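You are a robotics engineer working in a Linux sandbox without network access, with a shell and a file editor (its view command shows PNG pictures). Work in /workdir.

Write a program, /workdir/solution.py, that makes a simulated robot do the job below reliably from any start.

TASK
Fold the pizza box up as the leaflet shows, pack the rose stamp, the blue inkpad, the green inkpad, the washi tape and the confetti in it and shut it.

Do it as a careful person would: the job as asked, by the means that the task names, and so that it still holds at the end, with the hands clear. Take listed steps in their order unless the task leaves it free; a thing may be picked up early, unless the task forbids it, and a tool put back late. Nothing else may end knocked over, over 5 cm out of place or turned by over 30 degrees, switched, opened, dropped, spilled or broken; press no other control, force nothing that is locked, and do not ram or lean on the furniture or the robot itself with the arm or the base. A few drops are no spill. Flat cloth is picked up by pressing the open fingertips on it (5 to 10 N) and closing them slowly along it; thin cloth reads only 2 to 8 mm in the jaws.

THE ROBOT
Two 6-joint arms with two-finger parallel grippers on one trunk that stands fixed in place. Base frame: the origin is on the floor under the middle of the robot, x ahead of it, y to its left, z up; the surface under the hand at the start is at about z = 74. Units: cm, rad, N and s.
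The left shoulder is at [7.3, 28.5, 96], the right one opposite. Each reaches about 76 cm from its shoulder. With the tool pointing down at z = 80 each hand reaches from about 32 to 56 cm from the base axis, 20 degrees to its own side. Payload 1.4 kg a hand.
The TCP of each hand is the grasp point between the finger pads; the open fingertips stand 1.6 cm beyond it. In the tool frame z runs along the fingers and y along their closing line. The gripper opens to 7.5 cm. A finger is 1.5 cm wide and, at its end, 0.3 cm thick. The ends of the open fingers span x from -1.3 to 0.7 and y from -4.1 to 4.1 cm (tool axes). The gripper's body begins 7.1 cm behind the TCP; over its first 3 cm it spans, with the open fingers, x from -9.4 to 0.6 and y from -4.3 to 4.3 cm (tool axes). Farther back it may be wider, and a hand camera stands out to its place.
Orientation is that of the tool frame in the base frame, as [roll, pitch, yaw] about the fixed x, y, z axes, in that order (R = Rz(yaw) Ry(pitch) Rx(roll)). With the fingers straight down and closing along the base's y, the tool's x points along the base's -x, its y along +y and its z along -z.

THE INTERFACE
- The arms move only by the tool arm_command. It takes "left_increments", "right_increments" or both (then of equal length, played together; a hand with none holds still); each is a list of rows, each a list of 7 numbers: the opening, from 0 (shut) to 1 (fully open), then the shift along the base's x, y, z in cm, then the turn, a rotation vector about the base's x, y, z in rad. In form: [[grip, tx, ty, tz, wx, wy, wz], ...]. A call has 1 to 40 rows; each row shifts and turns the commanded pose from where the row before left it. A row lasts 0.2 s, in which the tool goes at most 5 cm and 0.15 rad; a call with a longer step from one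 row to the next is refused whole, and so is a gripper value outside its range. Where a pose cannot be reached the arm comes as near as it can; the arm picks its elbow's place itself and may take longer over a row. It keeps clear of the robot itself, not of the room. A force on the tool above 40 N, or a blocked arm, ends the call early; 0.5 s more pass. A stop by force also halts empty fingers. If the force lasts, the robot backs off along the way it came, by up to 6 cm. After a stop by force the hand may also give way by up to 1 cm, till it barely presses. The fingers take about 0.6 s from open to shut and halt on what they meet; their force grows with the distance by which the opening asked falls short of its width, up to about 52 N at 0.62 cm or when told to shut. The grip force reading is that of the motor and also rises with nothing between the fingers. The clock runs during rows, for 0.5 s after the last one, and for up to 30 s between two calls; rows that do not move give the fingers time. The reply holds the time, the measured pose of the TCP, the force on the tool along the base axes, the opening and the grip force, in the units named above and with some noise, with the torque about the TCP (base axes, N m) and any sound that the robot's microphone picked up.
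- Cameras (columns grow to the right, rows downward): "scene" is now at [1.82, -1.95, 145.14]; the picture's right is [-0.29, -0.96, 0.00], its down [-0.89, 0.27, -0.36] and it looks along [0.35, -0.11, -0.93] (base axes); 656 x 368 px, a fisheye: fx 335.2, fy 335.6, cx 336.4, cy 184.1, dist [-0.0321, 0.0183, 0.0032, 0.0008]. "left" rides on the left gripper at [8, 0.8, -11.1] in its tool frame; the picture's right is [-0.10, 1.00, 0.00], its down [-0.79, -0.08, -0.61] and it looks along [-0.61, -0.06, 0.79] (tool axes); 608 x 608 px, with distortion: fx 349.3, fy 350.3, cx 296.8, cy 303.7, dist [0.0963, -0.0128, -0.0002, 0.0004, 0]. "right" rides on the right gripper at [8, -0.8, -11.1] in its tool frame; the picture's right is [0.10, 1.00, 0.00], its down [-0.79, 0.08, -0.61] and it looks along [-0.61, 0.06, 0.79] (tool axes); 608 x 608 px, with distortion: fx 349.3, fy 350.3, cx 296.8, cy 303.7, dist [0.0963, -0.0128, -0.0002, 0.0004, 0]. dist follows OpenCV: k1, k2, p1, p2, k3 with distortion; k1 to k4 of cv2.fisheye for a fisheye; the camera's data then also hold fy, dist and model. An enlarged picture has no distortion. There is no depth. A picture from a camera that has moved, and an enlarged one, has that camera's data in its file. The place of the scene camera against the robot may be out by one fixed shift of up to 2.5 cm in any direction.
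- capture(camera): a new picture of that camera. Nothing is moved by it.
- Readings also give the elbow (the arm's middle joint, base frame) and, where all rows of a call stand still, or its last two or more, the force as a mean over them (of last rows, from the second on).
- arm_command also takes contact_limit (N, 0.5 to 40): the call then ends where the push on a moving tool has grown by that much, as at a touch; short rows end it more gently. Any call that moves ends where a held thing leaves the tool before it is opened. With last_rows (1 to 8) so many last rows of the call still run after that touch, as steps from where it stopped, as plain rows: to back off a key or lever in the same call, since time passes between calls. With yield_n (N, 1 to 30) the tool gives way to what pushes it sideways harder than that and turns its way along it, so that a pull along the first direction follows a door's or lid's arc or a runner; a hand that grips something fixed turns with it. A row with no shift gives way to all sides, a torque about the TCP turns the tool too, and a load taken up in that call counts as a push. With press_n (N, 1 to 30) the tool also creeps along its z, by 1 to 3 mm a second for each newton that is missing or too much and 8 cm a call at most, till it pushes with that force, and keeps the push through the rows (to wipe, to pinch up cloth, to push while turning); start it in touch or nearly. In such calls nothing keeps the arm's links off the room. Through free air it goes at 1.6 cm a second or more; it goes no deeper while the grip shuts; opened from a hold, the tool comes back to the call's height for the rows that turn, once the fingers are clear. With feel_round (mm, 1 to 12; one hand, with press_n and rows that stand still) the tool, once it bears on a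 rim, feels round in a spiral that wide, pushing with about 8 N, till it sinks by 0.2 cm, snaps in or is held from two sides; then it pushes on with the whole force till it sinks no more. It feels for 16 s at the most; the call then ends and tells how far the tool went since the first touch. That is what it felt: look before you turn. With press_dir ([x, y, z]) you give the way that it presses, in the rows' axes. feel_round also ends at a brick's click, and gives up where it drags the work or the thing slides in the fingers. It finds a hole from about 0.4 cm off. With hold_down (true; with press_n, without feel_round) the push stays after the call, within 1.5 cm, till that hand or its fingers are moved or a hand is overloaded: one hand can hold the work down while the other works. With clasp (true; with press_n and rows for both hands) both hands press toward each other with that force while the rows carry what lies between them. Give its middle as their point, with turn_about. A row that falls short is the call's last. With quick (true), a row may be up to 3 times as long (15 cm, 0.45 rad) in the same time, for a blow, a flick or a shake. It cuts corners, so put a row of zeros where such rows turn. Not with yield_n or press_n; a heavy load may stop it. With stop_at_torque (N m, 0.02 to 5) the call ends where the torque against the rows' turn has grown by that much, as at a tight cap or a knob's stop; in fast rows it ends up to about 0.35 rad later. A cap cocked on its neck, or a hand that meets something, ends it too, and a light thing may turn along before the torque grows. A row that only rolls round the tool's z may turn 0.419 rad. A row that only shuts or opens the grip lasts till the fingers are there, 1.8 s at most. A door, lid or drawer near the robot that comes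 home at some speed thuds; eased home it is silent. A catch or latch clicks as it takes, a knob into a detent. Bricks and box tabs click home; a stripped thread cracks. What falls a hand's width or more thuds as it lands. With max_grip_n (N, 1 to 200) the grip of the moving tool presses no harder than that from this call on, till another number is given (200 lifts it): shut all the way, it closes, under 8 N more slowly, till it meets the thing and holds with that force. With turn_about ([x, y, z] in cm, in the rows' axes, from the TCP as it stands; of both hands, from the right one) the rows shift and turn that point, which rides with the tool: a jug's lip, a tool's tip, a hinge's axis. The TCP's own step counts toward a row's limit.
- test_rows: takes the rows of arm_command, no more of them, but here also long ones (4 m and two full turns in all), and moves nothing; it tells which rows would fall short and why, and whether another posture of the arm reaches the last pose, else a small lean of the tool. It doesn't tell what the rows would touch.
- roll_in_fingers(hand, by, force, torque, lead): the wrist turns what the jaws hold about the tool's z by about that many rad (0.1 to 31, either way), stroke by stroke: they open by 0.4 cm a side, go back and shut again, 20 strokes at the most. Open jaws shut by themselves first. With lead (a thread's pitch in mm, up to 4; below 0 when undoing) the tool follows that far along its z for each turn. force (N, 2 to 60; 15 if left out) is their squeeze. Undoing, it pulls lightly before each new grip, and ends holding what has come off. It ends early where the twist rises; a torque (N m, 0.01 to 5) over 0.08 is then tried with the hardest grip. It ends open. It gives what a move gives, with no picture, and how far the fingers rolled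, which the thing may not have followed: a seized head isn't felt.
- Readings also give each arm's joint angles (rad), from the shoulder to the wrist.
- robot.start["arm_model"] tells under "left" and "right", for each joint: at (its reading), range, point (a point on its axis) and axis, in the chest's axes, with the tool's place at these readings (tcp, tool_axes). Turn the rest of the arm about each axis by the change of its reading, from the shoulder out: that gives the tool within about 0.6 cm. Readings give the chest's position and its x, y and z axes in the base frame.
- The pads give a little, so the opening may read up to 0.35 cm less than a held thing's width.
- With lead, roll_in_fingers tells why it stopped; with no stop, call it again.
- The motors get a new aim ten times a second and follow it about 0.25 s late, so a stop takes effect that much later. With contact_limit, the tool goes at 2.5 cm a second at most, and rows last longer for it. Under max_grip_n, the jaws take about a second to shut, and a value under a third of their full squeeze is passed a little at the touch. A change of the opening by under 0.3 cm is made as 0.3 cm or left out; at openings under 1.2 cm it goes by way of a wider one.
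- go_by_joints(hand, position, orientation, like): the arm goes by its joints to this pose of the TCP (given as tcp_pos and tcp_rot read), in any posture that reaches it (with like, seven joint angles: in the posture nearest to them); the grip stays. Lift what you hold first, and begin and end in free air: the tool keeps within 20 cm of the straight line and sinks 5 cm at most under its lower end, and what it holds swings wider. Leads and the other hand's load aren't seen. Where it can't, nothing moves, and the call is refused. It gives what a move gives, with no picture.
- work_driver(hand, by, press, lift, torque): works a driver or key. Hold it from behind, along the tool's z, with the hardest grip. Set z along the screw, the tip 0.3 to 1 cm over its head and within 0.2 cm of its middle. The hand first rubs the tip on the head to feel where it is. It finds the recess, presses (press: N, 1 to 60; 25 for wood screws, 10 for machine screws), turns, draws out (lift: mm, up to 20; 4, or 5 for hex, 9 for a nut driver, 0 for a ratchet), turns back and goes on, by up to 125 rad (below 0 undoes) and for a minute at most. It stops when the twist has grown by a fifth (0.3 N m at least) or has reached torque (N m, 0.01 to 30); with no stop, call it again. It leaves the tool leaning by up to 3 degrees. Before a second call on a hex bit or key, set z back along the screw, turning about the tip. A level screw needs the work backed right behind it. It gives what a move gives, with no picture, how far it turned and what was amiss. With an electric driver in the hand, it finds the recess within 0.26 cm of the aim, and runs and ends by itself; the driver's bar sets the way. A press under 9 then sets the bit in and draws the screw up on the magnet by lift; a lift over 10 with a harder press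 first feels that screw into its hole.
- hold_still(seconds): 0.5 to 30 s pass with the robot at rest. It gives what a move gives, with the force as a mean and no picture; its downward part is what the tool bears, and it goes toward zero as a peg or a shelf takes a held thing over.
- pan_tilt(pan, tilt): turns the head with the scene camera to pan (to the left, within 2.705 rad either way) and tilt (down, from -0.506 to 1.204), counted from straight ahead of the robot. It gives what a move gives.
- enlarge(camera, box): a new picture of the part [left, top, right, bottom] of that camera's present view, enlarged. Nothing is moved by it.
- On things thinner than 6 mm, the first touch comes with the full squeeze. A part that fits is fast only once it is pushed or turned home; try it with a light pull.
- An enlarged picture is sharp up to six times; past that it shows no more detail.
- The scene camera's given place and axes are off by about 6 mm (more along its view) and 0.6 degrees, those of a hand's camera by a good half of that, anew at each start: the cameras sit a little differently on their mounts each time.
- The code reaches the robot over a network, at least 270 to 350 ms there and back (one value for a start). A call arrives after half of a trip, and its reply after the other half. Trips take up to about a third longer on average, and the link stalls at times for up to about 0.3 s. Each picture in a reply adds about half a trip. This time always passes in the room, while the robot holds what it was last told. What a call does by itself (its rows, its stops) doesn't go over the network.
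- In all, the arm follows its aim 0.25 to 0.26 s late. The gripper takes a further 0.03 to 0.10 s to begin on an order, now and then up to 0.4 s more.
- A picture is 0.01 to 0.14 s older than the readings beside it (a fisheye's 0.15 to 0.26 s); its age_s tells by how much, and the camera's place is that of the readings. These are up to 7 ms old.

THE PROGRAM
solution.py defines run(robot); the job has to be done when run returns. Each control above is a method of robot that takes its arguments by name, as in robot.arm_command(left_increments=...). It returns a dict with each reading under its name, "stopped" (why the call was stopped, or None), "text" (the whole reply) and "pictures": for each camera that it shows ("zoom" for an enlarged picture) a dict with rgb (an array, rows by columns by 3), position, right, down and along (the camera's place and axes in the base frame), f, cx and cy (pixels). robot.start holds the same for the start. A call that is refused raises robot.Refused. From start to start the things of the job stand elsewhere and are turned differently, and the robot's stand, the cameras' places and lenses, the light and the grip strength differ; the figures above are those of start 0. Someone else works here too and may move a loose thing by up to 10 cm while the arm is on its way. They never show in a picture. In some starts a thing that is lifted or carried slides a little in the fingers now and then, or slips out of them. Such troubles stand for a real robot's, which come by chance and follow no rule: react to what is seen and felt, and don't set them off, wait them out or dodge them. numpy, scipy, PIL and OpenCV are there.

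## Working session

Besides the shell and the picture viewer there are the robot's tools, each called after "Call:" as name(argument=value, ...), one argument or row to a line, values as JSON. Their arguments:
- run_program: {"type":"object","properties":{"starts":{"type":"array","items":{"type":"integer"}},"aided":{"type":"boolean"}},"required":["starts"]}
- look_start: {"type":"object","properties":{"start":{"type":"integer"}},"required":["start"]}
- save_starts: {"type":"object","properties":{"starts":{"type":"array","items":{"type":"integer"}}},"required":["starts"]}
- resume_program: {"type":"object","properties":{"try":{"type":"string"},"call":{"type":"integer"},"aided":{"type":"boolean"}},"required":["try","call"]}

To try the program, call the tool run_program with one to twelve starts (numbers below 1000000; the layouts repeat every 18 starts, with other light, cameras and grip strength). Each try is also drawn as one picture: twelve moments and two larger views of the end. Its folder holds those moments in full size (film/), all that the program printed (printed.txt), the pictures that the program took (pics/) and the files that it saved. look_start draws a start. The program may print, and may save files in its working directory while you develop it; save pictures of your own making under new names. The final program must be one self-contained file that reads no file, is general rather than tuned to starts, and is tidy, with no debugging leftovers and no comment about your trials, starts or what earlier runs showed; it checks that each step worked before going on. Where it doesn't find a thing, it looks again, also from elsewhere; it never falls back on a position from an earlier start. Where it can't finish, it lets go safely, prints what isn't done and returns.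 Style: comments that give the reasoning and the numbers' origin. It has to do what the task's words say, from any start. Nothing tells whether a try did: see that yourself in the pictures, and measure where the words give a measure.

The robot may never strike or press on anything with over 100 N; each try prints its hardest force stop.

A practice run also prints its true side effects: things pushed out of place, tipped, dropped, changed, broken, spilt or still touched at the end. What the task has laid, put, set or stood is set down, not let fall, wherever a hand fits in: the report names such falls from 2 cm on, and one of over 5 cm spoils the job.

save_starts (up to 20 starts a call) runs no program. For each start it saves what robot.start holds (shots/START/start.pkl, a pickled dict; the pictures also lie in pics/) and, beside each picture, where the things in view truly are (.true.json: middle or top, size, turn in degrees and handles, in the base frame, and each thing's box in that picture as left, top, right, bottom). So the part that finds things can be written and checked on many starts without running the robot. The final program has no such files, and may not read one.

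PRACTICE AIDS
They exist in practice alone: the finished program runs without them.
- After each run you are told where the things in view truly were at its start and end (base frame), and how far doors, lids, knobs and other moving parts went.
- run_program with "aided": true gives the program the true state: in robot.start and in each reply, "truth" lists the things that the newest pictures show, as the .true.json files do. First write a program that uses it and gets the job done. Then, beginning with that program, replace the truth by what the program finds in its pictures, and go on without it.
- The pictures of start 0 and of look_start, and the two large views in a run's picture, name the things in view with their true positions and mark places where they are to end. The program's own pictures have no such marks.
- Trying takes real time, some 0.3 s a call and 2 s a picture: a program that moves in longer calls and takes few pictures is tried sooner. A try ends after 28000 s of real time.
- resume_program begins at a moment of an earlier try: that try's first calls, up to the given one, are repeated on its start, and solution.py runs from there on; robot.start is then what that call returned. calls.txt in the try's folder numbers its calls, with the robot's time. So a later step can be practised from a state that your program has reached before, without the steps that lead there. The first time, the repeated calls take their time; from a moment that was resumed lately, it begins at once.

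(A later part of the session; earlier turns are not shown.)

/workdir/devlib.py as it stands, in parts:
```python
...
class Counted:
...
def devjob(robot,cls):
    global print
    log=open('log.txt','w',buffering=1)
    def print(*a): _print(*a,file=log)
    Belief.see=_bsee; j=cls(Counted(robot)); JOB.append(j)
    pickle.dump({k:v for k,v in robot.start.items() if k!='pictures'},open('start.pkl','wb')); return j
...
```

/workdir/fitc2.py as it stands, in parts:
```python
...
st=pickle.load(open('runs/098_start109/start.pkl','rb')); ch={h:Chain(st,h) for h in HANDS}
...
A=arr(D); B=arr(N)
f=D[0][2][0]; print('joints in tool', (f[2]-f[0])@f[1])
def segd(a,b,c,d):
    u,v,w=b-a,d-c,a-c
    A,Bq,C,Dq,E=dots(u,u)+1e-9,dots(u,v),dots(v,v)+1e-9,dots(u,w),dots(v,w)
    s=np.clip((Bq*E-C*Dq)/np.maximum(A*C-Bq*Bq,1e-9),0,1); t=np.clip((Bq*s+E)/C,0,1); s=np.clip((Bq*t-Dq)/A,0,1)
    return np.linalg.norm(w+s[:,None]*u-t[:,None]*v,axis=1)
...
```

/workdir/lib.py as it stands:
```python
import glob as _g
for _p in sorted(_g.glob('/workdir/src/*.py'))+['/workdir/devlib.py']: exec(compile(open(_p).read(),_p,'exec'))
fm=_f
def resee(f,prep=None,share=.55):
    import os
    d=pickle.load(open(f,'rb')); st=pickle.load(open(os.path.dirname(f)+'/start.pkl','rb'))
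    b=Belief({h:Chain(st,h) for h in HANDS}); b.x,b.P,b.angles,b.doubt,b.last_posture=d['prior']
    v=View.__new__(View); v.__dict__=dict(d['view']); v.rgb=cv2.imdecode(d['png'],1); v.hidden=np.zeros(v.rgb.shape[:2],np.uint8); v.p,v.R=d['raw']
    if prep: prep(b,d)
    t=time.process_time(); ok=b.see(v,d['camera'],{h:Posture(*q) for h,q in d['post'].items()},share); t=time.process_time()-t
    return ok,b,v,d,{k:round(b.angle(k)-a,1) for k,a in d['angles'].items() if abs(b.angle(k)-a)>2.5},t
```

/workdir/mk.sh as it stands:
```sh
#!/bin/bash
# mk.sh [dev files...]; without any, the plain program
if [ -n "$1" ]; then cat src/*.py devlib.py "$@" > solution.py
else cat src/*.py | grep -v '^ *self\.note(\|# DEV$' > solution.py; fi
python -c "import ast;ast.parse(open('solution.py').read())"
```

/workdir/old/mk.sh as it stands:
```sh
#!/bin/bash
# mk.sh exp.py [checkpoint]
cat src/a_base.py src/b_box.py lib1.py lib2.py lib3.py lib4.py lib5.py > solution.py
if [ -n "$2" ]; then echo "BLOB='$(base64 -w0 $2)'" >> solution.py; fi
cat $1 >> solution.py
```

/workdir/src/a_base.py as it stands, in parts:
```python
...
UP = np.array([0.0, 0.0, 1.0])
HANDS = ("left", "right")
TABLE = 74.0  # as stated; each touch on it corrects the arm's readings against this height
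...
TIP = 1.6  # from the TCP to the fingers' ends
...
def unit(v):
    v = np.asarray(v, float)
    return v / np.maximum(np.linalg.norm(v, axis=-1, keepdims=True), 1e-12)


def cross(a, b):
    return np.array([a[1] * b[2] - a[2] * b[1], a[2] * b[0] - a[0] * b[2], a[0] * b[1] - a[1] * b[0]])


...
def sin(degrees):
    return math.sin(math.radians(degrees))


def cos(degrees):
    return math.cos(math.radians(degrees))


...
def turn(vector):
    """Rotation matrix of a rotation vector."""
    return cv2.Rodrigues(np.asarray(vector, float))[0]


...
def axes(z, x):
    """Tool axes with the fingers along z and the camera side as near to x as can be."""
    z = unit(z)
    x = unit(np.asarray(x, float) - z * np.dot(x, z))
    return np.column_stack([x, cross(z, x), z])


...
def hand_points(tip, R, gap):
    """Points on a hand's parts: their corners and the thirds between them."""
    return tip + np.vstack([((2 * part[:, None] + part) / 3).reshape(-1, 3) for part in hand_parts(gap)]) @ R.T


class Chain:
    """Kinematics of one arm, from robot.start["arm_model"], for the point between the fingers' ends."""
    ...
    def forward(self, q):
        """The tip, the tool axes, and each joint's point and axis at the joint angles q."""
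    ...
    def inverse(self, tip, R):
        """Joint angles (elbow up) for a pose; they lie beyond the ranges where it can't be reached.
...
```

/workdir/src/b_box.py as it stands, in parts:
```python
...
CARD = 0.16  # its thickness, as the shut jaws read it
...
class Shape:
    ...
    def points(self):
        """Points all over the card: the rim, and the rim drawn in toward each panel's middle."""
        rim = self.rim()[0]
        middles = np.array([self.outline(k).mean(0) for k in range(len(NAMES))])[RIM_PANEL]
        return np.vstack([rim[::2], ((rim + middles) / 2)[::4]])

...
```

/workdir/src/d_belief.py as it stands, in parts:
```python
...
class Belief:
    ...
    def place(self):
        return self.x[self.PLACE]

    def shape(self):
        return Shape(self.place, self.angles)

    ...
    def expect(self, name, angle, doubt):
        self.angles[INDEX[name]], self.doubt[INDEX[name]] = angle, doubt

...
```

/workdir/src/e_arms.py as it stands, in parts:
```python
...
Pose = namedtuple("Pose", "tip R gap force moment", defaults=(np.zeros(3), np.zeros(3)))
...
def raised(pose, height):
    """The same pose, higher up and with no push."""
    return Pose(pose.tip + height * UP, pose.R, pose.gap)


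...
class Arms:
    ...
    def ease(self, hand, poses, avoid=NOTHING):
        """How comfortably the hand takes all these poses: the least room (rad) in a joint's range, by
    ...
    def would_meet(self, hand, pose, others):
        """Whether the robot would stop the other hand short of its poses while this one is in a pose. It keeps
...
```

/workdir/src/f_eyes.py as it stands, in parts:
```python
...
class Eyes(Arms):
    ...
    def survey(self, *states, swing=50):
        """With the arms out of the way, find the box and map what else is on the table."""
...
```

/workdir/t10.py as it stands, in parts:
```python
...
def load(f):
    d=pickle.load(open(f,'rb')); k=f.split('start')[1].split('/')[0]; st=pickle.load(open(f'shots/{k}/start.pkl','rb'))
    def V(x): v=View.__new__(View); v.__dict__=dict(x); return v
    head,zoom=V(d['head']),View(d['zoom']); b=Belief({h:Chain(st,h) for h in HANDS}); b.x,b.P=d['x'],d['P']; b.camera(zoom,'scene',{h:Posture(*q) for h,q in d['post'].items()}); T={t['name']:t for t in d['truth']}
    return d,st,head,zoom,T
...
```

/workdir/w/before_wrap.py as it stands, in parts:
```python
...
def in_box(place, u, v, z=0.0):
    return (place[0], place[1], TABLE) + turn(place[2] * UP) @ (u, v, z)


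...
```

```bash
cd /workdir && cut -c1-330 $(ls -d runs/*start109 | tail -1)/log.txt
```

```text
483/0 RESYNC left [0 0 0 0 0 0] [0 0 0 0 0 0] True |  [40.8 14.3 -2] z74.1
483/0 RESYNC right [0 0 0 0 0 0] [0 0 0 0 0 0] True |  [40.8 14.3 -2] z74.1
earFL [38 9 -0.03] tests 7 meet 6 [[[[6 -16.5] -90 41 -90] 0.17]] left hand would fall short: row 5 (row 5: the arm would meet the other arm; short by 1.4 cm and 0.052 rad; another posture of the  || 
earFR [38 9 -0.03] tests 1 meet 0 [[[[-6 -16.5] -160 25 90] 0.07]]  || 
lift_front [38 9 -0.03] tests 1 meet 0 [[[[-2.5 0.8] 105 25 45] 0.12]]  || 
roll_front [38 9 -0.03] tests 1 meet 0 [[sideL [1 24 3.2 -12] 0.13]]  || 
raise_back [38 9 -0.03] tests 2 meet 0 [[[[0 0] -90 41 0] 0.07] [flap [-1 20 0 -25] 0.26]]  || 
earFL [41 9 -0.03] tests 10 meet 9 [[[[3 -16.5] -90 41 -90] 0.14]] left hand would fall short: row 5, 6 (row 5: the arm would meet the other arm; short by 3.0 cm and 0.087 rad; another posture of t || 
earFR [41 9 -0.03] tests 1 meet 0 [[[[-6 -16.5] -125 41 45] 0.19]]  || 
lift_front [41 9 -0.03] tests 1 meet 0 [[[[-2.5 0.8] 105 25 45] 0.12]]  || 
roll_front [41 9 -0.03] tests 1 meet 0 [[sideL [1 33 3.2 -12] 0.14]]  || 
raise_back [41 9 -0.03] tests 2 meet 0 [[[[0 0] -90 41 0] 0.07] [flap [-1 20 0 -25] 0.25]]  || 
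earFL [38 13 -0.03] tests 7 meet 6 [[[[6 -16.5] -90 41 -90] 0.17]] left hand would fall short: row 5 (row 5: the arm would meet the other arm; short by 1.3 cm and 0.052 rad; another posture of the  || 
earFR [38 13 -0.03] tests 1 meet 0 [[[[-6 -16.5] -143 25 90] 0.07]]  || 
lift_front [38 13 -0.03] tests 1 meet 0 [[[[-2.5 0.8] 105 25 45] 0.12]]  || 
roll_front [38 13 -0.03] tests 1 meet 0 [[sideL [1 33 3.2 -12] 0.14]]  || 
raise_back [38 13 -0.03] tests 2 meet 0 [[[[0 0] -90 41 0] 0.07] [flap [-1 20 0 -25] 0.36]]  || 
earFL [41 13 -0.03] tests 3 meet 2 [[[[6 -16.5] -73 41 -90] 0.17]] left hand would fall short: row 5, 6 (row 5: the arm would meet the other arm; short by 2.0 cm and 0.07 rad; another posture of th || 
earFR [41 13 -0.03] tests 1 meet 0 [[[[-6 -16.5] -125 41 45] 0.19]]  || 
lift_front [41 13 -0.03] tests 1 meet 0 [[[[-2.5 0.8] 105 25 45] 0.12]]  || 
roll_front [41 13 -0.03] tests 1 meet 0 [[sideL [1 33 3.2 -12] 0.14]]  || 
raise_back [41 13 -0.03] tests 2 meet 0 [[[[0 0] -90 41 0] 0.07] [flap [-1 20 0 -25] 0.36]]  || 
earFL [38 17 -0.03] tests 3 meet 2 [[[[6 -16.5] -73 41 -90] 0.2]] left hand would fall short: row 5 (row 5: the arm would meet the other arm; short by 0.7 cm and 0.035 rad; another posture of the  || 
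earFR [38 17 -0.03] tests 1 meet 0 [[[[-6 -16.5] -143 25 90] 0.08]]  || 
lift_front [38 17 -0.03] tests 1 meet 0 [[[[-2.5 0.8] 105 25 45] 0.12]]  || 
roll_front [38 17 -0.03] tests 1 meet 0 [[sideL [1 33 3.2 -12] 0.14]]  || 
raise_back [38 17 -0.03] tests 2 meet 0 [[[[0 0] -90 41 0] 0.07] [flap [-1 20 0 -25] 0.46]]  || 
earFL [41 17 -0.03] tests 3 meet 2 [[[[6 -16.5] -73 41 -90] 0.17]] left hand would fall short: row 5, 6 (row 5: the arm would meet the other arm; short by 0.9 cm and 0.035 rad; another posture of t || 
earFR [41 17 -0.03] tests 1 meet 0 [[[[-6 -16.5] -125 41 45] 0.19]]  || 
lift_front [41 17 -0.03] tests 1 meet 0 [[[[-2.5 0.8] 105 25 45] 0.12]]  || 
roll_front [41 17 -0.03] tests 1 meet 0 [[sideL [1 33 3.2 -12] 0.14]]  || 
raise_back [41 17 -0.03] tests 2 meet 0 [[[[0 0] -90 41 0] 0.07] [flap [-1 20 0 -25] 0.46]]  || 
earFL [40 22 -0.03] tests 1 meet 0 [[[[6 -16.5] -73 33 -90] 0.19]]  || 
earFR [40 22 -0.03] tests 1 meet 0 [[[[-6 -16.5] -125 41 45] 0.19]]  || 
lift_front [40 22 -0.03] tests 1 meet 0 [[[[-2.5 0.8] 105 25 45] 0.12]]  || 
roll_front [40 22 -0.03] tests 2 meet 2 [[sideL [1 33 3.2 -12] 0.13]] right hand would fall short: row 10 (row 10: the arm would meet the other arm; short by 2.8 cm and 0.157 rad; another posture of t || 
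raise_back [40 22 -0.03] tests 2 meet 0 [[[[0 0] -90 41 0] 0.07] [flap [-1 20 0 -25] 0.57]]  || 
565/98 ear earFL -1 0 0.29 |  [40.8 14.3 -2] z74.1
565/99 meet? right every row is in reach |  [40.8 14.3 -2] z74.1
565/99 pin [[6 -16.5] -73 33 -90] 0.2 |  [40.8 14.3 -2] z74.1
573/101 RESYNC right [-2.33 26.99 -59.55 31.8 -5.8 0.68] [-3.33 0.5 -2.03 1.4 -3.04 -1.9] False | earFR=-1 earFL=-0 [40.8 14.3 -2] z74.1
578/104 touch [0.41 -0.13 0.17] | earFR=-1 earFL=-0 [40.8 14.3 -2] z74.1
  STOP in travel:1122 < hover:1336 < turn_ear:1645 < fold_ear:1673 rows 20 tip [31.95 4.98 84.01] z [-0 -0 -1] F [-1.0, 0.5, -0.1] q [0.89 0.53 1.63 0.93 1.59 -0.73] call 106 ['left hand out of reach, approached as far as the arm can: row 20 (row 20: the arm would meet the other arm; short by 0.7 cm and 0.017 rad)']
trying again: a pose is out of reach
  STOP in move:1045 < let_go:1581 < recover:1588 < fold_ear:1675 rows 4 tip [31.96 4.93 83.86] z [0 -0 -1] F [-0.3, 0.1, 0.3] q [0.89 0.53 1.64 0.92 1.59 -0.73] call 108 ['left hand out of reach, approached as far as the arm can: row 1 (row 1: the arm would meet the other arm; short by 1.4 cm and 0.0 rad)']
while letting go: a pose is out of reach
  STOP in move:1045 < let_go:1581 < recover:1588 < fold_ear:1675 rows 3 tip [31.96 4.93 83.86] z [0 -0 -1] F [-1.5, 1.0, 0.1] q [0.89 0.53 1.64 0.92 1.59 -0.73] call 109 ['left hand out of reach, approached as far as the arm can: row 1 (row 1: the arm would meet the other arm; short by 1.4 cm and 0.0 rad)']
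while letting go: a pose is out of reach
593/112 RESYNC left [0.35 1.24 -1.62 1.9 1.41 1.27] [1.37 6.81 -0.6 -5.13 -1.27 -1.13] True | earFR=-1 earFL=-0 [40.9 14.2 -2] z74.1
598/114 ear earFL -1 0 0.19 | earFR=-1 earFL=-0 [40.9 14.2 -2] z74.1
598/115 meet? right left hand would fall short: row 5, 6, 8, 9, 10, 11 (row 5: the arm would meet the other arm; short by 3.5 cm and 0.122 rad; another posture of the arm | earFR=-1 earFL=-0 [40.9 14.2 -2] z74.1
598/116 meet? right left hand would fall short: row 5, 6 (row 5: the arm would meet the other arm; short by 3.2 cm and 0.105 rad; another posture of the arm reaches the l | earFR=-1 earFL=-0 [40.9 14.2 -2] z74.1
598/117 meet? right left hand would fall short: row 5 (row 5: the arm would meet the other arm; short by 1.3 cm and 0.052 rad; another posture of the arm reaches the last | earFR=-1 earFL=-0 [40.9 14.2 -2] z74.1
598/118 meet? right left hand would fall short: row 5 (row 5: the arm would meet the other arm; short by 1.3 cm and 0.052 rad; another posture of the arm reaches the last | earFR=-1 earFL=-0 [40.9 14.2 -2] z74.1
598/119 meet? right left hand would fall short: row 5, 8, 9, 10, 11 (row 5: the arm would meet the other arm; short by 1.3 cm and 0.052 rad; another posture of the arm re | earFR=-1 earFL=-0 [40.9 14.2 -2] z74.1
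598/120 meet? right left hand would fall short: row 5, 8, 9, 10 (row 5: the arm would meet the other arm; short by 0.4 cm and 0.017 rad; another posture of the arm reache | earFR=-1 earFL=-0 [40.9 14.2 -2] z74.1
598/121 meet? right left hand would fall short: row 5 (row 5: the arm would meet the other arm; short by 2.5 cm and 0.087 rad; another posture of the arm reaches the last | earFR=-1 earFL=-0 [40.9 14.2 -2] z74.1
598/122 meet? right left hand would fall short: row 5, 6 (row 5: the arm would meet the other arm; short by 3.2 cm and 0.105 rad; another posture of the arm reaches the l | earFR=-1 earFL=-0 [40.9 14.2 -2] z74.1
598/123 meet? right left hand would fall short: row 8, 9, 10, 11, 12, 13 (row 8: the arm would meet the other arm; short by 1.8 cm and 0.436 rad; another posture of the a | earFR=-1 earFL=-0 [40.9 14.2 -2] z74.1
598/124 meet? right left hand would fall short: row 5, 6 (row 5: the arm would meet the other arm; short by 2.9 cm and 0.105 rad; another posture of the arm reaches the l | earFR=-1 earFL=-0 [40.9 14.2 -2] z74.1
598/125 meet? right left hand would fall short: row 8, 9, 10, 11 (row 8: the arm would meet the other arm; short by 0.6 cm and 0.157 rad; another posture of the arm reach | earFR=-1 earFL=-0 [40.9 14.2 -2] z74.1
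598/126 meet? right left hand would fall short: row 5, 8, 9, 10, 11, 12 (row 5: the arm would meet the other arm; short by 2.0 cm and 0.07 rad; another posture of the arm | earFR=-1 earFL=-0 [40.9 14.2 -2] z74.1
598/127 meet? right left hand would fall short: row 5 (row 5: the arm would meet the other arm; short by 4.7 cm and 0.157 rad; another posture of the arm reaches the last | earFR=-1 earFL=-0 [40.9 14.2 -2] z74.1
598/128 meet? right left hand would fall short: row 6, 8, 9, 10, 11, 12, 13 (row 6: the arm would meet the other arm; short by 4.1 cm and 0.0 rad; another posture of the  | earFR=-1 earFL=-0 [40.9 14.2 -2] z74.1
598/129 meet? right left hand would fall short: row 5 (row 5: the arm would meet the other arm; short by 1.9 cm and 0.07 rad; another posture of the arm reaches the last  | earFR=-1 earFL=-0 [40.9 14.2 -2] z74.1
598/130 meet? right left hand would fall short: row 5 (row 5: the arm would meet the other arm; short by 4.7 cm and 0.157 rad; another posture of the arm reaches the last | earFR=-1 earFL=-0 [40.9 14.2 -2] z74.1
598/131 meet? right left hand would fall short: row 5, 8, 9, 10, 11, 12, 13 (row 5: the arm would meet the other arm; short by 0.9 cm and 0.035 rad; another posture of th | earFR=-1 earFL=-0 [40.9 14.2 -2] z74.1
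598/132 meet? right left hand would fall short: row 5 (row 5: the arm would meet the other arm; short by 4.1 cm and 0.14 rad; another posture of the arm reaches the last  | earFR=-1 earFL=-0 [40.9 14.2 -2] z74.1
598/133 meet? right left hand would fall short: row 5, 6 (row 5: the arm would meet the other arm; short by 2.5 cm and 0.087 rad; another posture of the arm reaches the l | earFR=-1 earFL=-0 [40.9 14.2 -2] z74.1
598/133 pin [[6 -16.5] -73 33 -90] 0.2 | earFR=-1 earFL=-0 [40.9 14.2 -2] z74.1
612/135 RESYNC right [-1.71 -10.61 43.37 -29.95 -10.7 -0.52] [-3.33 0.5 -2.03 1.4 -3.04 -1.9] False | earFR=-1 earFL=-0 [40.9 14.2 -2] z74.1
616/138 touch [-0.22 -0.13 -0.07] | earFR=-1 earFL=-0 [40.9 14.2 -2] z74.1
  STOP in travel:1122 < hover:1336 < turn_ear:1645 < fold_ear:1673 rows 20 tip [32.54 4.81 83.74] z [-0 0 -1] F [-2.6, 3.6, -1.2] q [0.88 0.55 1.61 0.94 1.59 -0.74] call 140 ['left hand out of reach, approached as far as the arm can: row 20 (row 20: the arm would meet the other arm; short by 0.8 cm and 0.035 rad)']
trying again: a pose is out of reach
  STOP in move:1045 < let_go:1581 < recover:1588 < fold_ear:1675 rows 4 tip [32.7 4.59 83.61] z [0.01 -0 -1] F [0.1, 1.5, 0.4] q [0.88 0.56 1.6 0.93 1.6 -0.74] call 142 ['left hand out of reach, approached as far as the arm can: row 1 (row 1: the arm would meet the other arm; short by 1.3 cm and 0.0 rad)']
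while letting go: a pose is out of reach
  STOP in move:1045 < let_go:1581 < recover:1588 < fold_ear:1675 rows 3 tip [32.69 4.59 83.6] z [0.01 -0 -1] F [1.0, 0.6, 0.2] q [0.88 0.56 1.6 0.93 1.6 -0.74] call 143 ['left hand out of reach, approached as far as the arm can: row 1 (row 1: the arm would meet the other arm; short by 1.4 cm and 0.0 rad)']
while letting go: a pose is out of reach
632/146 RESYNC left [-0.19 0.1 -0.58 0.47 -0.01 -0.19] [1.37 6.81 -0.6 -5.13 -1.27 -1.13] True | earFR=-1 earFL=-0 [41 14 -2] z74.1
637/148 ear earFL -1 0 0.2 | earFR=-1 earFL=-0 [41 14 -2] z74.1
637/149 meet? right left hand would fall short: row 5, 6, 8, 9, 10 (row 5: the arm would meet the other arm; short by 3.5 cm and 0.122 rad; another posture of the arm rea | earFR=-1 earFL=-0 [41 14 -2] z74.1
637/150 meet? right left hand would fall short: row 5, 6 (row 5: the arm would meet the other arm; short by 3.2 cm and 0.105 rad; another posture of the arm reaches the l | earFR=-1 earFL=-0 [41 14 -2] z74.1
637/151 meet? right left hand would fall short: row 5, 6 (row 5: the arm would meet the other arm; short by 1.5 cm and 0.052 rad; another posture of the arm reaches the l | earFR=-1 earFL=-0 [41 14 -2] z74.1
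637/152 meet? right left hand would fall short: row 5 (row 5: the arm would meet the other arm; short by 1.3 cm and 0.052 rad; another posture of the arm reaches the last | earFR=-1 earFL=-0 [41 14 -2] z74.1
637/153 meet? right left hand would fall short: row 5, 8, 9, 10, 11 (row 5: the arm would meet the other arm; short by 1.3 cm and 0.052 rad; another posture of the arm re | earFR=-1 earFL=-0 [41 14 -2] z74.1
637/154 meet? right left hand would fall short: row 5, 6 (row 5: the arm would meet the other arm; short by 2.9 cm and 0.105 rad; another posture of the arm reaches the l | earFR=-1 earFL=-0 [41 14 -2] z74.1
637/155 meet? right left hand would fall short: row 5, 8, 9, 10 (row 5: the arm would meet the other arm; short by 0.7 cm and 0.017 rad; another posture of the arm reache | earFR=-1 earFL=-0 [41 14 -2] z74.1
637/156 meet? right left hand would fall short: row 5 (row 5: the arm would meet the other arm; short by 2.5 cm and 0.087 rad; another posture of the arm reaches the last | earFR=-1 earFL=-0 [41 14 -2] z74.1
637/157 meet? right left hand would fall short: row 8, 9, 10 (row 8: the arm would meet the other arm; short by 0.6 cm and 0.157 rad; another posture of the arm reaches t | earFR=-1 earFL=-0 [41 14 -2] z74.1
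637/158 meet? right left hand would fall short: row 5, 8, 9, 10, 11, 12 (row 5: the arm would meet the other arm; short by 2.3 cm and 0.087 rad; another posture of the ar | earFR=-1 earFL=-0 [41 14 -2] z74.1
637/159 meet? right left hand would fall short: row 5, 6 (row 5: the arm would meet the other arm; short by 3.2 cm and 0.105 rad; another posture of the arm reaches the l | earFR=-1 earFL=-0 [41 14 -2] z74.1
637/160 meet? right left hand would fall short: row 8, 9, 10, 11, 12, 13 (row 8: the arm would meet the other arm; short by 1.9 cm and 0.454 rad; another posture of the a | earFR=-1 earFL=-0 [41 14 -2] z74.1
637/161 meet? right left hand would fall short: row 5 (row 5: the arm would meet the other arm; short by 4.7 cm and 0.157 rad; another posture of the arm reaches the last | earFR=-1 earFL=-0 [41 14 -2] z74.1
637/162 meet? right left hand would fall short: row 6, 8, 9, 10, 11, 12, 13 (row 6: the arm would meet the other arm; short by 4.1 cm and 0.0 rad; another posture of the  | earFR=-1 earFL=-0 [41 14 -2] z74.1
637/163 meet? right left hand would fall short: row 5 (row 5: the arm would meet the other arm; short by 2.1 cm and 0.07 rad; another posture of the arm reaches the last  | earFR=-1 earFL=-0 [41 14 -2] z74.1
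637/164 meet? right left hand would fall short: row 5, 8, 9, 10, 11, 12, 13 (row 5: the arm would meet the other arm; short by 0.7 cm and 0.017 rad; another posture of th | earFR=-1 earFL=-0 [41 14 -2] z74.1
637/165 meet? right left hand would fall short: row 5 (row 5: the arm would meet the other arm; short by 4.7 cm and 0.157 rad; another posture of the arm reaches the last | earFR=-1 earFL=-0 [41 14 -2] z74.1
637/166 meet? right left hand would fall short: row 5 (row 5: the arm would meet the other arm; short by 4.1 cm and 0.14 rad; another posture of the arm reaches the last  | earFR=-1 earFL=-0 [41 14 -2] z74.1
637/166 pin [[6 -16.5] -73 33 -90] 0.2 | earFR=-1 earFL=-0 [41 14 -2] z74.1
654/170 touch [-0.31 -0.15 -0.05] | earFR=-1 earFL=-0 [41 14 -2] z74.1
  STOP in travel:1122 < hover:1336 < turn_ear:1645 < fold_ear:1673 rows 20 tip [32.31 4.4 83.67] z [-0 -0 -1] F [-2.8, 2.3, -0.4] q [0.89 0.55 1.6 0.93 1.59 -0.73] call 172 ['left hand out of reach, approached as far as the arm can: row 20 (row 20: the arm would meet the other arm; short by 0.8 cm and 0.035 rad)']
trying again: a pose is out of reach
  STOP in move:1045 < let_go:1581 < recover:1588 < fold_ear:1675 rows 4 tip [32.42 4.44 83.7] z [0 -0 -1] F [0.6, -0.6, 0.3] q [0.89 0.55 1.6 0.93 1.59 -0.73] call 174 ['left hand out of reach, approached as far as the arm can: row 1 (row 1: the arm would meet the other arm; short by 1.3 cm and 0.0 rad)']
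while letting go: a pose is out of reach
  STOP in move:1045 < let_go:1581 < recover:1588 < fold_ear:1675 rows 2 tip [32.42 4.44 83.7] z [0 -0 -1] F [0.6, 1.1, 0.0] q [0.89 0.55 1.6 0.93 1.59 -0.73] call 175 ['left hand out of reach, approached as far as the arm can: row 1 (row 1: the arm would meet the other arm; short by 2.0 cm and 0.0 rad)']
while letting go: a pose is out of reach
669/178 RESYNC left [0 -0.13 -0.21 0.34 0 0] [1.37 6.81 -0.6 -5.13 -1.27 -1.13] True | earFR=-1 earFL=-0 [41.1 13.6 -2] z74.1
674/180 ear earFL -1 0 0.21 | earFR=-1 earFL=-0 [41.1 13.6 -2] z74.1
674/181 meet? right left hand would fall short: row 5 (row 5: the arm would meet the other arm; short by 2.5 cm and 0.087 rad; another posture of the arm reaches the last | earFR=-1 earFL=-0 [41.1 13.6 -2] z74.1
674/182 meet? right left hand would fall short: row 5, 6 (row 5: the arm would meet the other arm; short by 3.4 cm and 0.122 rad; another posture of the arm reaches the l | earFR=-1 earFL=-0 [41.1 13.6 -2] z74.1
674/183 meet? right left hand would fall short: row 5, 6 (row 5: the arm would meet the other arm; short by 1.6 cm and 0.052 rad; another posture of the arm reaches the l | earFR=-1 earFL=-0 [41.1 13.6 -2] z74.1
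674/184 meet? right left hand would fall short: row 5 (row 5: the arm would meet the other arm; short by 1.3 cm and 0.052 rad; another posture of the arm reaches the last | earFR=-1 earFL=-0 [41.1 13.6 -2] z74.1
674/185 meet? right left hand would fall short: row 5, 6, 8, 9, 10, 11 (row 5: the arm would meet the other arm; short by 2.5 cm and 0.087 rad; another posture of the arm | earFR=-1 earFL=-0 [41.1 13.6 -2] z74.1
674/186 meet? right left hand would fall short: row 8, 9, 10 (row 8: the arm would meet the other arm; short by 0.6 cm and 0.157 rad; another posture of the arm reaches t | earFR=-1 earFL=-0 [41.1 13.6 -2] z74.1
674/187 meet? right left hand would fall short: row 5, 8, 9, 10, 11, 12, 13 (row 5: the arm would meet the other arm; short by 2.4 cm and 0.087 rad; another posture of th | earFR=-1 earFL=-0 [41.1 13.6 -2] z74.1
674/188 meet? right left hand would fall short: row 5, 8, 9, 10 (row 5: the arm would meet the other arm; short by 0.9 cm and 0.035 rad; another posture of the arm reache | earFR=-1 earFL=-0 [41.1 13.6 -2] z74.1
674/189 meet? right left hand would fall short: row 5, 6, 8, 9 (row 5: the arm would meet the other arm; short by 3.1 cm and 0.105 rad; another posture of the arm reaches | earFR=-1 earFL=-0 [41.1 13.6 -2] z74.1
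674/190 meet? right left hand would fall short: row 6, 8, 9, 10, 11, 12, 13 (row 6: the arm would meet the other arm; short by 4.1 cm and 0.0 rad; another posture of the  | earFR=-1 earFL=-0 [41.1 13.6 -2] z74.1
674/191 meet? right left hand would fall short: row 5 (row 5: the arm would meet the other arm; short by 2.5 cm and 0.087 rad; another posture of the arm reaches the last | earFR=-1 earFL=-0 [41.1 13.6 -2] z74.1
674/192 meet? right left hand would fall short: row 5, 6 (row 5: the arm would meet the other arm; short by 3.4 cm and 0.122 rad; another posture of the arm reaches the l | earFR=-1 earFL=-0 [41.1 13.6 -2] z74.1
674/193 meet? right left hand would fall short: row 5, 6 (row 5: the arm would meet the other arm; short by 2.1 cm and 0.07 rad; another posture of the arm reaches the la | earFR=-1 earFL=-0 [41.1 13.6 -2] z74.1
674/194 meet? right left hand would fall short: row 5, 8, 9, 10, 11, 12, 13 (row 5: the arm would meet the other arm; short by 1.3 cm and 0.052 rad; another posture of th | earFR=-1 earFL=-0 [41.1 13.6 -2] z74.1
674/195 meet? right left hand would fall short: row 5, 8, 9, 10, 11, 12, 13 (row 5: the arm would meet the other arm; short by 0.9 cm and 0.035 rad; another posture of th | earFR=-1 earFL=-0 [41.1 13.6 -2] z74.1
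674/196 meet? right left hand would fall short: row 5 (row 5: the arm would meet the other arm; short by 4.8 cm and 0.157 rad; another posture of the arm reaches the last | earFR=-1 earFL=-0 [41.1 13.6 -2] z74.1
674/197 meet? right left hand would fall short: row 5 (row 5: the arm would meet the other arm; short by 4.8 cm and 0.157 rad; another posture of the arm reaches the last | earFR=-1 earFL=-0 [41.1 13.6 -2] z74.1
674/198 meet? right left hand would fall short: row 5 (row 5: the arm would meet the other arm; short by 4.3 cm and 0.14 rad; another posture of the arm reaches the last  | earFR=-1 earFL=-0 [41.1 13.6 -2] z74.1
674/198 pin [[6 -16.5] -73 33 -90] 0.2 | earFR=-1 earFL=-0 [41.1 13.6 -2] z74.1
690/202 touch [-0.19 -0.08 0.04] | earFR=-1 earFL=-0 [41.1 13.6 -2] z74.1
  STOP in travel:1122 < hover:1336 < turn_ear:1645 < fold_ear:1673 rows 20 tip [32.72 4.42 83.85] z [0.01 -0 -1] F [-1.1, 0.3, 0.3] q [0.89 0.55 1.59 0.93 1.6 -0.72] call 204 ['left hand out of reach, approached as far as the arm can: row 20 (row 20: the arm would meet the other arm; short by 1.1 cm and 0.035 rad)']
trying again: a pose is out of reach
  STOP in move:1045 < let_go:1581 < recover:1588 < fold_ear:1675 rows 4 tip [32.77 4.38 83.61] z [0.01 -0 -1] F [0.7, -0.1, -0.5] q [0.89 0.56 1.6 0.93 1.6 -0.73] call 206 ['left hand out of reach, approached as far as the arm can: row 1 (row 1: the arm would meet the other arm; short by 1.2 cm and 0.0 rad)']
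while letting go: a pose is out of reach
  STOP in move:1045 < let_go:1581 < recover:1588 < fold_ear:1675 rows 3 tip [32.76 4.38 83.62] z [0.01 -0 -1] F [-0.3, -0.2, 1.2] q [0.89 0.56 1.6 0.93 1.6 -0.73] call 207 ['left hand out of reach, approached as far as the arm can: row 1 (row 1: the arm would meet the other arm; short by 1.4 cm and 0.0 rad)']
while letting go: a pose is out of reach
706/210 RESYNC left [0 -0.13 -0.21 0.34 0 0] [1.37 6.81 -0.6 -5.13 -1.27 -1.13] True | earFR=-1 earFL=-0 [41.1 13.5 -2] z74.1
711/212 ear earFL -1 0 0.22 | earFR=-1 earFL=-0 [41.1 13.5 -2] z74.1
711/213 meet? right left hand would fall short: row 5 (row 5: the arm would meet the other arm; short by 2.5 cm and 0.087 rad; another posture of the arm reaches the last | earFR=-1 earFL=-0 [41.1 13.5 -2] z74.1
711/214 meet? right left hand would fall short: row 5, 6 (row 5: the arm would meet the other arm; short by 3.4 cm and 0.122 rad; another posture of the arm reaches the l | earFR=-1 earFL=-0 [41.1 13.5 -2] z74.1
711/215 meet? right left hand would fall short: row 5, 6 (row 5: the arm would meet the other arm; short by 1.6 cm and 0.052 rad; another posture of the arm reaches the l | earFR=-1 earFL=-0 [41.1 13.5 -2] z74.1
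711/216 meet? right left hand would fall short: row 5, 6 (row 5: the arm would meet the other arm; short by 2.5 cm and 0.087 rad; another posture of the arm reaches the l | earFR=-1 earFL=-0 [41.1 13.5 -2] z74.1
711/217 meet? right left hand would fall short: row 5, 6, 8, 9, 10, 11 (row 5: the arm would meet the other arm; short by 2.5 cm and 0.087 rad; another posture of the arm | earFR=-1 earFL=-0 [41.1 13.5 -2] z74.1
711/218 meet? right left hand would fall short: row 8, 9, 10 (row 8: the arm would meet the other arm; short by 0.9 cm and 0.227 rad; another posture of the arm reaches t | earFR=-1 earFL=-0 [41.1 13.5 -2] z74.1
711/219 meet? right left hand would fall short: row 5, 6, 8, 9, 10, 11, 12, 13 (row 5: the arm would meet the other arm; short by 2.4 cm and 0.087 rad; another posture of | earFR=-1 earFL=-0 [41.1 13.5 -2] z74.1
711/220 meet? right left hand would fall short: row 5, 8, 9, 10 (row 5: the arm would meet the other arm; short by 0.9 cm and 0.035 rad; another posture of the arm reache | earFR=-1 earFL=-0 [41.1 13.5 -2] z74.1
711/221 meet? right left hand would fall short: row 5, 6, 8, 9, 10 (row 5: the arm would meet the other arm; short by 3.1 cm and 0.105 rad; another posture of the arm rea | earFR=-1 earFL=-0 [41.1 13.5 -2] z74.1
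711/222 meet? right every row is in reach | earFR=-1 earFL=-0 [41.1 13.5 -2] z74.1
711/222 pin [[3 -16.5] -90 41 -45] 0.1 | earFR=-1 earFL=-0 [41.1 13.5 -2] z74.1
725/226 touch [-0.17 -0.09 0.14] | earFR=-1 earFL=-0 [41.1 13.5 -2] z74.1
737/231 pinch ear 0.17 [-0.05 0.18 -0.34] | earFR=-1 earFL=-0 [41.1 13.5 -2] z74.1
739/232 pinched ear 0.17 | earFR=-1 earFL=-0 [41.1 13.5 -2] z74.1
745/233 rolled | earFR=-1 earFL=167 [40.9 13.5 -2] z74.2
Traceback (most recent call last):
  File "solution.py", line 2556, in run
    try: f(robot)
         ~^^^^^^^
  File "solution.py", line 2589, in run
    FOCUS.update({'earFL','earFR'}); j.inspect(); j.fold_ears(); j.note('END')
                                                  ~~~~~~~~~~~^^
  File "solution.py", line 2407, in fold_ears
    self.fold_ear(name)
    ~~~~~~~~~~~~~^^^^^^
  File "solution.py", line 1677, in fold_ear
    raise GiveUp(f"the {name} doesn't stay in")
<run_path>.GiveUp: the earFL doesn't stay in
```

```bash
cd /workdir && cat > fitc3.py <<'E'
from lib import *
import pickle
from fitc2 import segd,A,B,D,st,ch
def W(X): 
    tip,R,P=X; return tip+R@np.array([-4.41,0,-18.23])
def segs(X):
    tip,R,P=X; w=W(X)
    return dict(upper=(P[:,1],P[:,2]),fore=(P[:,2],P[:,3]),wrist=(P[:,3],w),hand=(w,tip+R@np.array([-4.41,0,-10])),elbow=(P[:,2],P[:,2]))
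X=[]
for h in HANDS:
    R=Rotation.from_euler('xyz',st[h+'_tcp_rot']).as_matrix(); f=ch[h].forward(ch[h].inverse(np.array(st[h+'_tcp_pos'])+TIP*R[:,2],R)); X.append([v[None] for v in f[:3]]); print(f[2])
for a in segs(X[0]):
    for b in segs(X[1]):
        d=np.r_[segd(*segs(A[0])[a],*segs(A[1])[b]),segd(*segs(B[0])[a],*segs(B[1])[b])]
        print(a,b,'case %.1f'%segd(*segs(X[0])[a],*segs(X[1])[b])[0],'least',np.percentile(d,[0,.5,1,3,10]))
E
python fitc3.py | tail -40
```

```text
 [ -2.27   0.73 -25.27]
 [ -5.69   3.73 -18.23]
 [ -4.41   0.   -14.7 ]]
[[  6.    30.01  91.92]
 [  7.25  28.44  96.01]
 [ 15.67  17.91 118.7 ]
 [ 30.39  -0.51 109.7 ]
 [ 33.14  -3.94 102.57]
 [ 30.89  -0.99  98.79]]
[[  6.   -29.99  91.92]
 [  7.85 -29.23  96.01]
 [ 30.51 -20.01 105.91]
 [ 52.33 -11.11  96.91]
 [ 56.52  -9.41  89.85]
 [ 52.38  -9.06  86.56]]
upper upper case 42.7 least [26.48 31.07 32.12 33.94 37.18]
upper fore case 42.7 least [14.58 20.67 22.62 26.47 30.07]
upper wrist case 51.6 least [14.38 20.58 22.62 26.55 30.33]
upper hand case 55.3 least [15.22 23.06 24.79 28.57 32.38]
upper elbow case 42.7 least [26.48 31.09 32.12 33.94 37.18]
fore upper case 19.9 least [11.08 13.07 13.67 16.5  20.35]
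fore fore case 19.1 least [ 6.21  7.5   8.29 10.96 13.29]
fore wrist case 27.5 least [ 7.98 10.2  10.72 12.81 14.15]
fore hand case 31.9 least [ 9.83 12.86 13.39 14.51 15.91]
fore elbow case 19.9 least [11.08 13.2  13.8  16.52 20.57]
wrist upper case 19.3 least [11.08 13.07 13.67 16.49 19.8 ]
wrist fore case 17.7 least [ 6.21  7.47  8.49 10.71 12.36]
wrist wrist case 24.6 least [ 8.48  9.63 10.39 11.74 12.67]
wrist hand case 27.5 least [ 8.91 10.27 10.53 11.49 12.6 ]
wrist elbow case 19.3 least [11.08 13.2  13.8  16.5  19.9 ]
hand upper case 19.5 least [14.6  15.51 15.95 18.1  21.28]
hand fore case 17.7 least [ 8.33  9.58 10.18 10.79 12.21]
hand wrist case 23.5 least [ 7.45  8.83  9.27  9.98 11.05]
hand hand case 23.9 least [3.54 5.17 5.62 6.9  8.82]
hand elbow case 19.5 least [15.28 15.62 16.12 18.25 21.61]
elbow upper case 42.7 least [26.48 31.07 32.12 33.94 37.18]
elbow fore case 42.7 least [14.58 20.68 22.62 26.51 30.23]
elbow wrist case 51.6 least [14.38 20.63 22.63 26.65 30.57]
elbow hand case 55.4 least [15.22 23.32 24.81 28.7  32.86]
elbow elbow case 42.7 least [26.48 31.09 32.12 33.94 37.18]
```

```bash
cd /workdir && ls runs/098_start109/film runs/098_start109/pics; python -c "
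import cv2,glob
f=sorted(glob.glob('runs/098_start109/film/*'))[-1]
im=cv2.imread(f); print(im.shape); cv2.imwrite('w/m.png',cv2.resize(im[:300,130:560],None,fx=2.6,fy=2.6,interpolation=cv2.INTER_CUBIC))"
```

```text
runs/098_start109/film:
00_0s.png
01_30s.png
02_61s.png
03_84s.png
04_108s.png
05_138s.png
06_176s.png
07_225s.png
08_281s.png
09_334s.png
10_413s.png
11_500s.png
(400, 640, 3)ls: cannot access 'runs/098_start109/pics': No such file or directory
```

View /workdir/w/m.png

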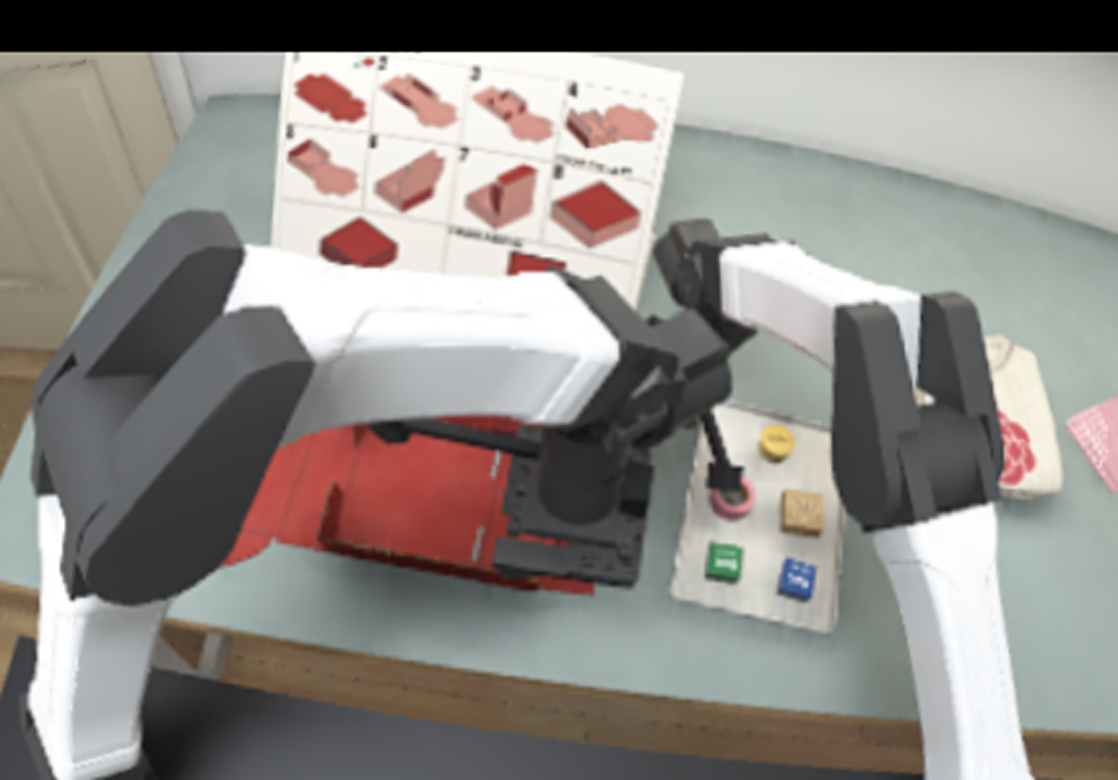

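```bash
cd /workdir && cat > fitc4.py <<'E'
from lib import *
import pickle
D,N=pickle.load(open('w/coll2.pkl','rb'))
st=pickle.load(open('runs/098_start109/start.pkl','rb')); ch={h:Chain(st,h) for h in HANDS}
def pts(f):
    tip,R,P,a=f; out={}
    for x in (-9,-4.4,0,4,8):
        for z in (0,-5,-10,-14,-19):
            for y in (-4,0,4): out['hand',x,y,z]=tip+R@(x,y,z)
    for nm,i in (('upper',1),('fore',2)):
        e=unit(P[i+1]-P[i]); n=cross(a[2],e); n*=np.sign(n[2]) if nm=='fore' else 1
        for s in (0,.25,.5,.75,1):
            for o in (-5,0,5): out[nm,s,o]=P[i]+s*(P[i+1]-P[i])+o*n
    out['P4',]=P[4]
    return out
S=[f for _,_,f in D+N]; K=list(pts(S[0][0]))
L=np.array([list(pts(f[0]).values()) for f in S]); Rr=np.array([list(pts(f[1]).values()) for f in S])
M=np.array([np.linalg.norm(L[:,i,None]-Rr,axis=2) for i in range(len(K))])
M=np.percentile(np.concatenate([M,M.transpose(2,1,0)],1),0.2,axis=1)
F=[]
for h in HANDS:
    R=Rotation.from_euler('xyz',st[h+'_tcp_rot']).as_matrix(); F.append(np.array(list(pts(ch[h].forward(ch[h].inverse(np.array(st[h+'_tcp_pos'])+TIP*R[:,2],R))).values())))
C=np.linalg.norm(F[0][:,None]-F[1],axis=2)
for k in np.argsort((C-M).ravel())[:14]:
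    i,j=divmod(k,len(K)); print(K[i],K[j],'case %.1f least %.1f'%(C[i,j],M[i,j]))
print()
for k in np.argsort(C.ravel())[:8]:
    i,j=divmod(k,len(K)); print(K[i],K[j],'case %.1f least %.1f'%(C[i,j],M[i,j]))
E
python fitc4.py
```

```text
('upper', 0, 0) ('upper', 0, -5) case 58.6 least 58.4
('hand', -9, 0, -19) ('upper', 1, -5) case 17.0 least 16.2
('upper', 0.25, 5) ('upper', 0, -5) case 52.7 least 51.8
('hand', -9, 0, -19) ('fore', 0, 5) case 15.8 least 14.7
('upper', 0, 0) ('upper', 0, 0) case 57.7 least 56.5
('upper', 0, 5) ('upper', 0, -5) case 55.6 least 54.4
('hand', -9, 0, -14) ('upper', 1, -5) case 19.6 least 18.3
('hand', -9, 4, 0) ('hand', 8, 4, -10) case 3.6 least 2.2
('hand', -9, -4, -14) ('upper', 0.75, -5) case 20.6 least 19.2
('hand', -9, 0, -14) ('fore', 0, 5) case 18.5 least 17.0
('upper', 0.25, 0) ('upper', 0, -5) case 55.9 least 54.3
('upper', 0, -5) ('upper', 0, -5) case 61.8 least 60.2
('hand', -9, 4, -5) ('hand', 8, 4, -14) case 4.8 least 3.1
('hand', -9, 4, 0) ('hand', 8, 0, -10) case 5.3 least 3.6

('hand', -9, 4, 0) ('hand', 8, 4, -10) case 3.6 least 2.2
('hand', -4.4, 4, 0) ('hand', 8, 4, -5) case 4.5 least 1.9
('hand', -9, 4, -5) ('hand', 8, 4, -14) case 4.8 least 3.1
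('hand', -9, 4, 0) ('hand', 8, 0, -10) case 5.3 least 3.6
('hand', -4.4, 4, 0) ('hand', 8, 4, -10) case 5.3 least 2.7
('hand', -9, 4, 0) ('hand', 8, 4, -5) case 5.5 least 2.4
('hand', -9, 4, -5) ('hand', 8, 4, -10) case 5.8 least 2.7
('hand', -9, 4, 0) ('hand', 8, 4, -14) case 6.0 least 3.3
```

```bash
cd /workdir && cat > x13.py <<'E'
@guarded
def run(robot):
    robot.start={**pickle.load(open('/workdir/runs/098_start109/start.pkl','rb')),**robot.start}
    j=devjob(robot,Job); b=j.belief
    for n,a in dict(sideL=79,sideR=78,earBL=88,earBR=88).items(): b.expect(n,a,5)
    j.survey(); j.note=lambda *w: None
    clutter=j.clutter; y0=b.place[1]
    def left(lean=0,h=6):
        su=sv=-1; side=-1
        def pose(angle,gap=0.):
            run=turn(b.place[2]*UP)@(-su*sin(angle),sv*cos(angle),0)
            return Pose(in_box(b.place,su*8.13,sv*6.78,3.7)+(4.3+.3*side)*run,axes(-cos(lean)*UP+sin(lean)*run,side*run),gap)
        return [raised(pose(0,6),h),pose(0,6)]+[pose(a) for a in np.linspace(0,168,6)]+[raised(pose(90,3.5),7)]
    def right(spot,heading,lean,roll):
        away=turn((b.place[2]+math.radians(heading))*UP)[:,0]
        R=axes(-cos(lean)*UP-sin(lean)*away,turn(math.radians(roll)*UP)@away)
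        return Pose(in_box(b.place,*spot,CARD+.4*sin(lean)),R,0.,-12*UP)
    def margin(p,L):
        lo,hi=-4,8
        for _ in range(4):
            m=(lo+hi)/2; j.shy=m-1.5
            if j.would_meet('right',p,L): hi=m
            else: lo=m
        j.shy=0; return lo
    for x,y in ((40,11),(40,17)):
        b.x[:3]=x,y,-.03; j.clutter=clutter+(0,y-y0,0)
        L=left(); card=b.shape().points(); av=np.vstack([card[card[:,2]>TABLE+2]]+[hand_points(*p[:3]) for p in L])
        for spot in ((6,-16.5),(2,-16.5)):
            for heading in (-73,-90,-107):
                for lean in (33,41,49):
                    for roll in (90,-90,-45,45):
                        p=right(spot,heading,lean,roll); e=j.ease('right',[p,raised(p,7)],av)
                        if e>.08: print(x,y,spot,heading,lean,roll,'ease %.2f'%e,'margin',margin(p,L))
        p=right((6,-16.5),-73,33,-90)
        print('left variants',[(l,h,margin(p,left(l,h)),round(j.ease('left',left(l,h)),2)) for l,h in ((0,4),(8,6),(14,6))])
E
./mk.sh x13.py
```

```text
(no output)
```

Call:
resume_program(
  try="097_start109",
  call=213,
)

```text
start 109: the program ran to its end; ended at 527 s after 126 calls; force stops 0; side effects: none; picture: runs/101_start109/film.png
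truly, at the start (base frame, cm): pizza box middle [47.9, 20.4, 74.1], turned -9.0 degrees; rose stamp middle [43.2, -22.5, 75.4], turned 89.0 degrees; pizza box inside top [47.9, 20.5, 74.2], turned -9.0 degrees; blue inkpad middle [36.1, -21.9, 75.3], turned 80.0 degrees; green inkpad middle [36.8, -14.7, 75.3], turned 87.0 degrees; washi tape middle [44.0, -15.4, 75.3], turned 84.0 degrees; confetti middle [50.8, -19.9, 75.4], turned 84.0 degrees; pizza box left front ear middle [35.8, 12.5, 74.1], turned to -0.0 degrees (shut 90.0, open 0.0); gift goods tray middle [43.6, -19.1, 74.6], turned 84.0 degrees; pizza box left side middle [37.3, 22.1, 74.1], turned to -0.0 degrees (shut 90.0, open 0.0); pizza box wall top middle [45.9, 8.0, 74.1], turned to -0.0 degrees (shut 90.0, open 0.0); pizza box front wall middle [46.3, 10.9, 74.1], turned to -0.0 degrees (shut 90.0, open 0.0); pizza box inner wall middle [45.4, 5.3, 74.1], turned to -0.0 degrees (shut 90.0, open 0.0); pizza box left back ear middle [38.8, 31.6, 74.1], turned to 0.0 degrees (shut 90.0, open 0.0); pizza box right front ear middle [56.9, 9.1, 74.1], turned to -0.0 degrees (shut 90.0, open 0.0); pizza box back wall middle [49.4, 29.9, 74.1], turned to -0.0 degrees (shut 90.0, open 0.0)
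truly, at the end (base frame, cm): pizza box middle [40.8, 14.3, 74.1], turned -2.0 degrees; rose stamp middle [43.2, -22.5, 75.4], turned 89.0 degrees; pizza box inside top [40.8, 14.5, 74.3], turned -2.0 degrees; blue inkpad middle [36.1, -21.9, 75.3], turned 80.0 degrees; green inkpad middle [36.8, -14.7, 75.3], turned 87.0 degrees; washi tape middle [44.0, -15.4, 75.3], turned 84.0 degrees; confetti middle [50.8, -19.9, 75.4], turned 84.0 degrees; pizza box left lid wing middle [32.0, 33.9, 74.1], turned to 0.7 degrees (shut 90.0, open 0.0); pizza box lid flap middle [42.0, 41.9, 74.1], turned to 0.0 degrees (shut 90.0, open 0.0); pizza box lid middle [41.6, 33.2, 74.1], turned to 0.1 degrees (shut 90.0, open 0.0); pizza box left back ear middle [35.3, 21.4, 77.2], turned to 88.2 degrees (shut 90.0, open 0.0); pizza box back wall middle [41.2, 24.0, 74.1], turned to -0.1 degrees (shut 90.0, open 0.0); pizza box right lid wing middle [51.3, 33.1, 74.1], turned to 0.6 degrees (shut 90.0, open 0.0); pizza box left side middle [32.2, 14.7, 76.7], turned to 79.1 degrees (shut 90.0, open 0.0); pizza box right back ear middle [47.0, 21.0, 77.2], turned to 87.3 degrees (shut 90.0, open 0.0); folded cream t-shirt middle [61.2, -45.5, 77.1], turned -89.0 degrees
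truly, parts that move: pizza box left front ear turns from 90 (shut) to 0 (open) degrees: -0 at the start, -0 to -0 on the way, -0 at the end; pizza box left side turns from 90 (shut) to 0 (open) degrees: -0 at the start, -0 to 79.1 on the way, 79.1 at the end; pizza box wall top turns from 90 (shut) to 0 (open) degrees: -0 at the start, -0 to -0 on the way, -0 at the end; pizza box front wall turns from 90 (shut) to 0 (open) degrees: -0 at the start, -0 to -0 on the way, -0 at the end; pizza box inner wall turns from 90 (shut) to 0 (open) degrees: -0 at the start, -0 to -0 on the way, -0 at the end; pizza box left back ear turns from 90 (shut) to 0 (open) degrees: 0 at the start, 0 to 88.2 on the way, 88.2 at the end; pizza box right front ear turns from 90 (shut) to 0 (open) degrees: -0 at the start, -0 to -0 on the way, -0 at the end; pizza box back wall turns from 90 (shut) to 0 (open) degrees: -0 at the start, -0.1 to -0 on the way, -0.1 at the end
```

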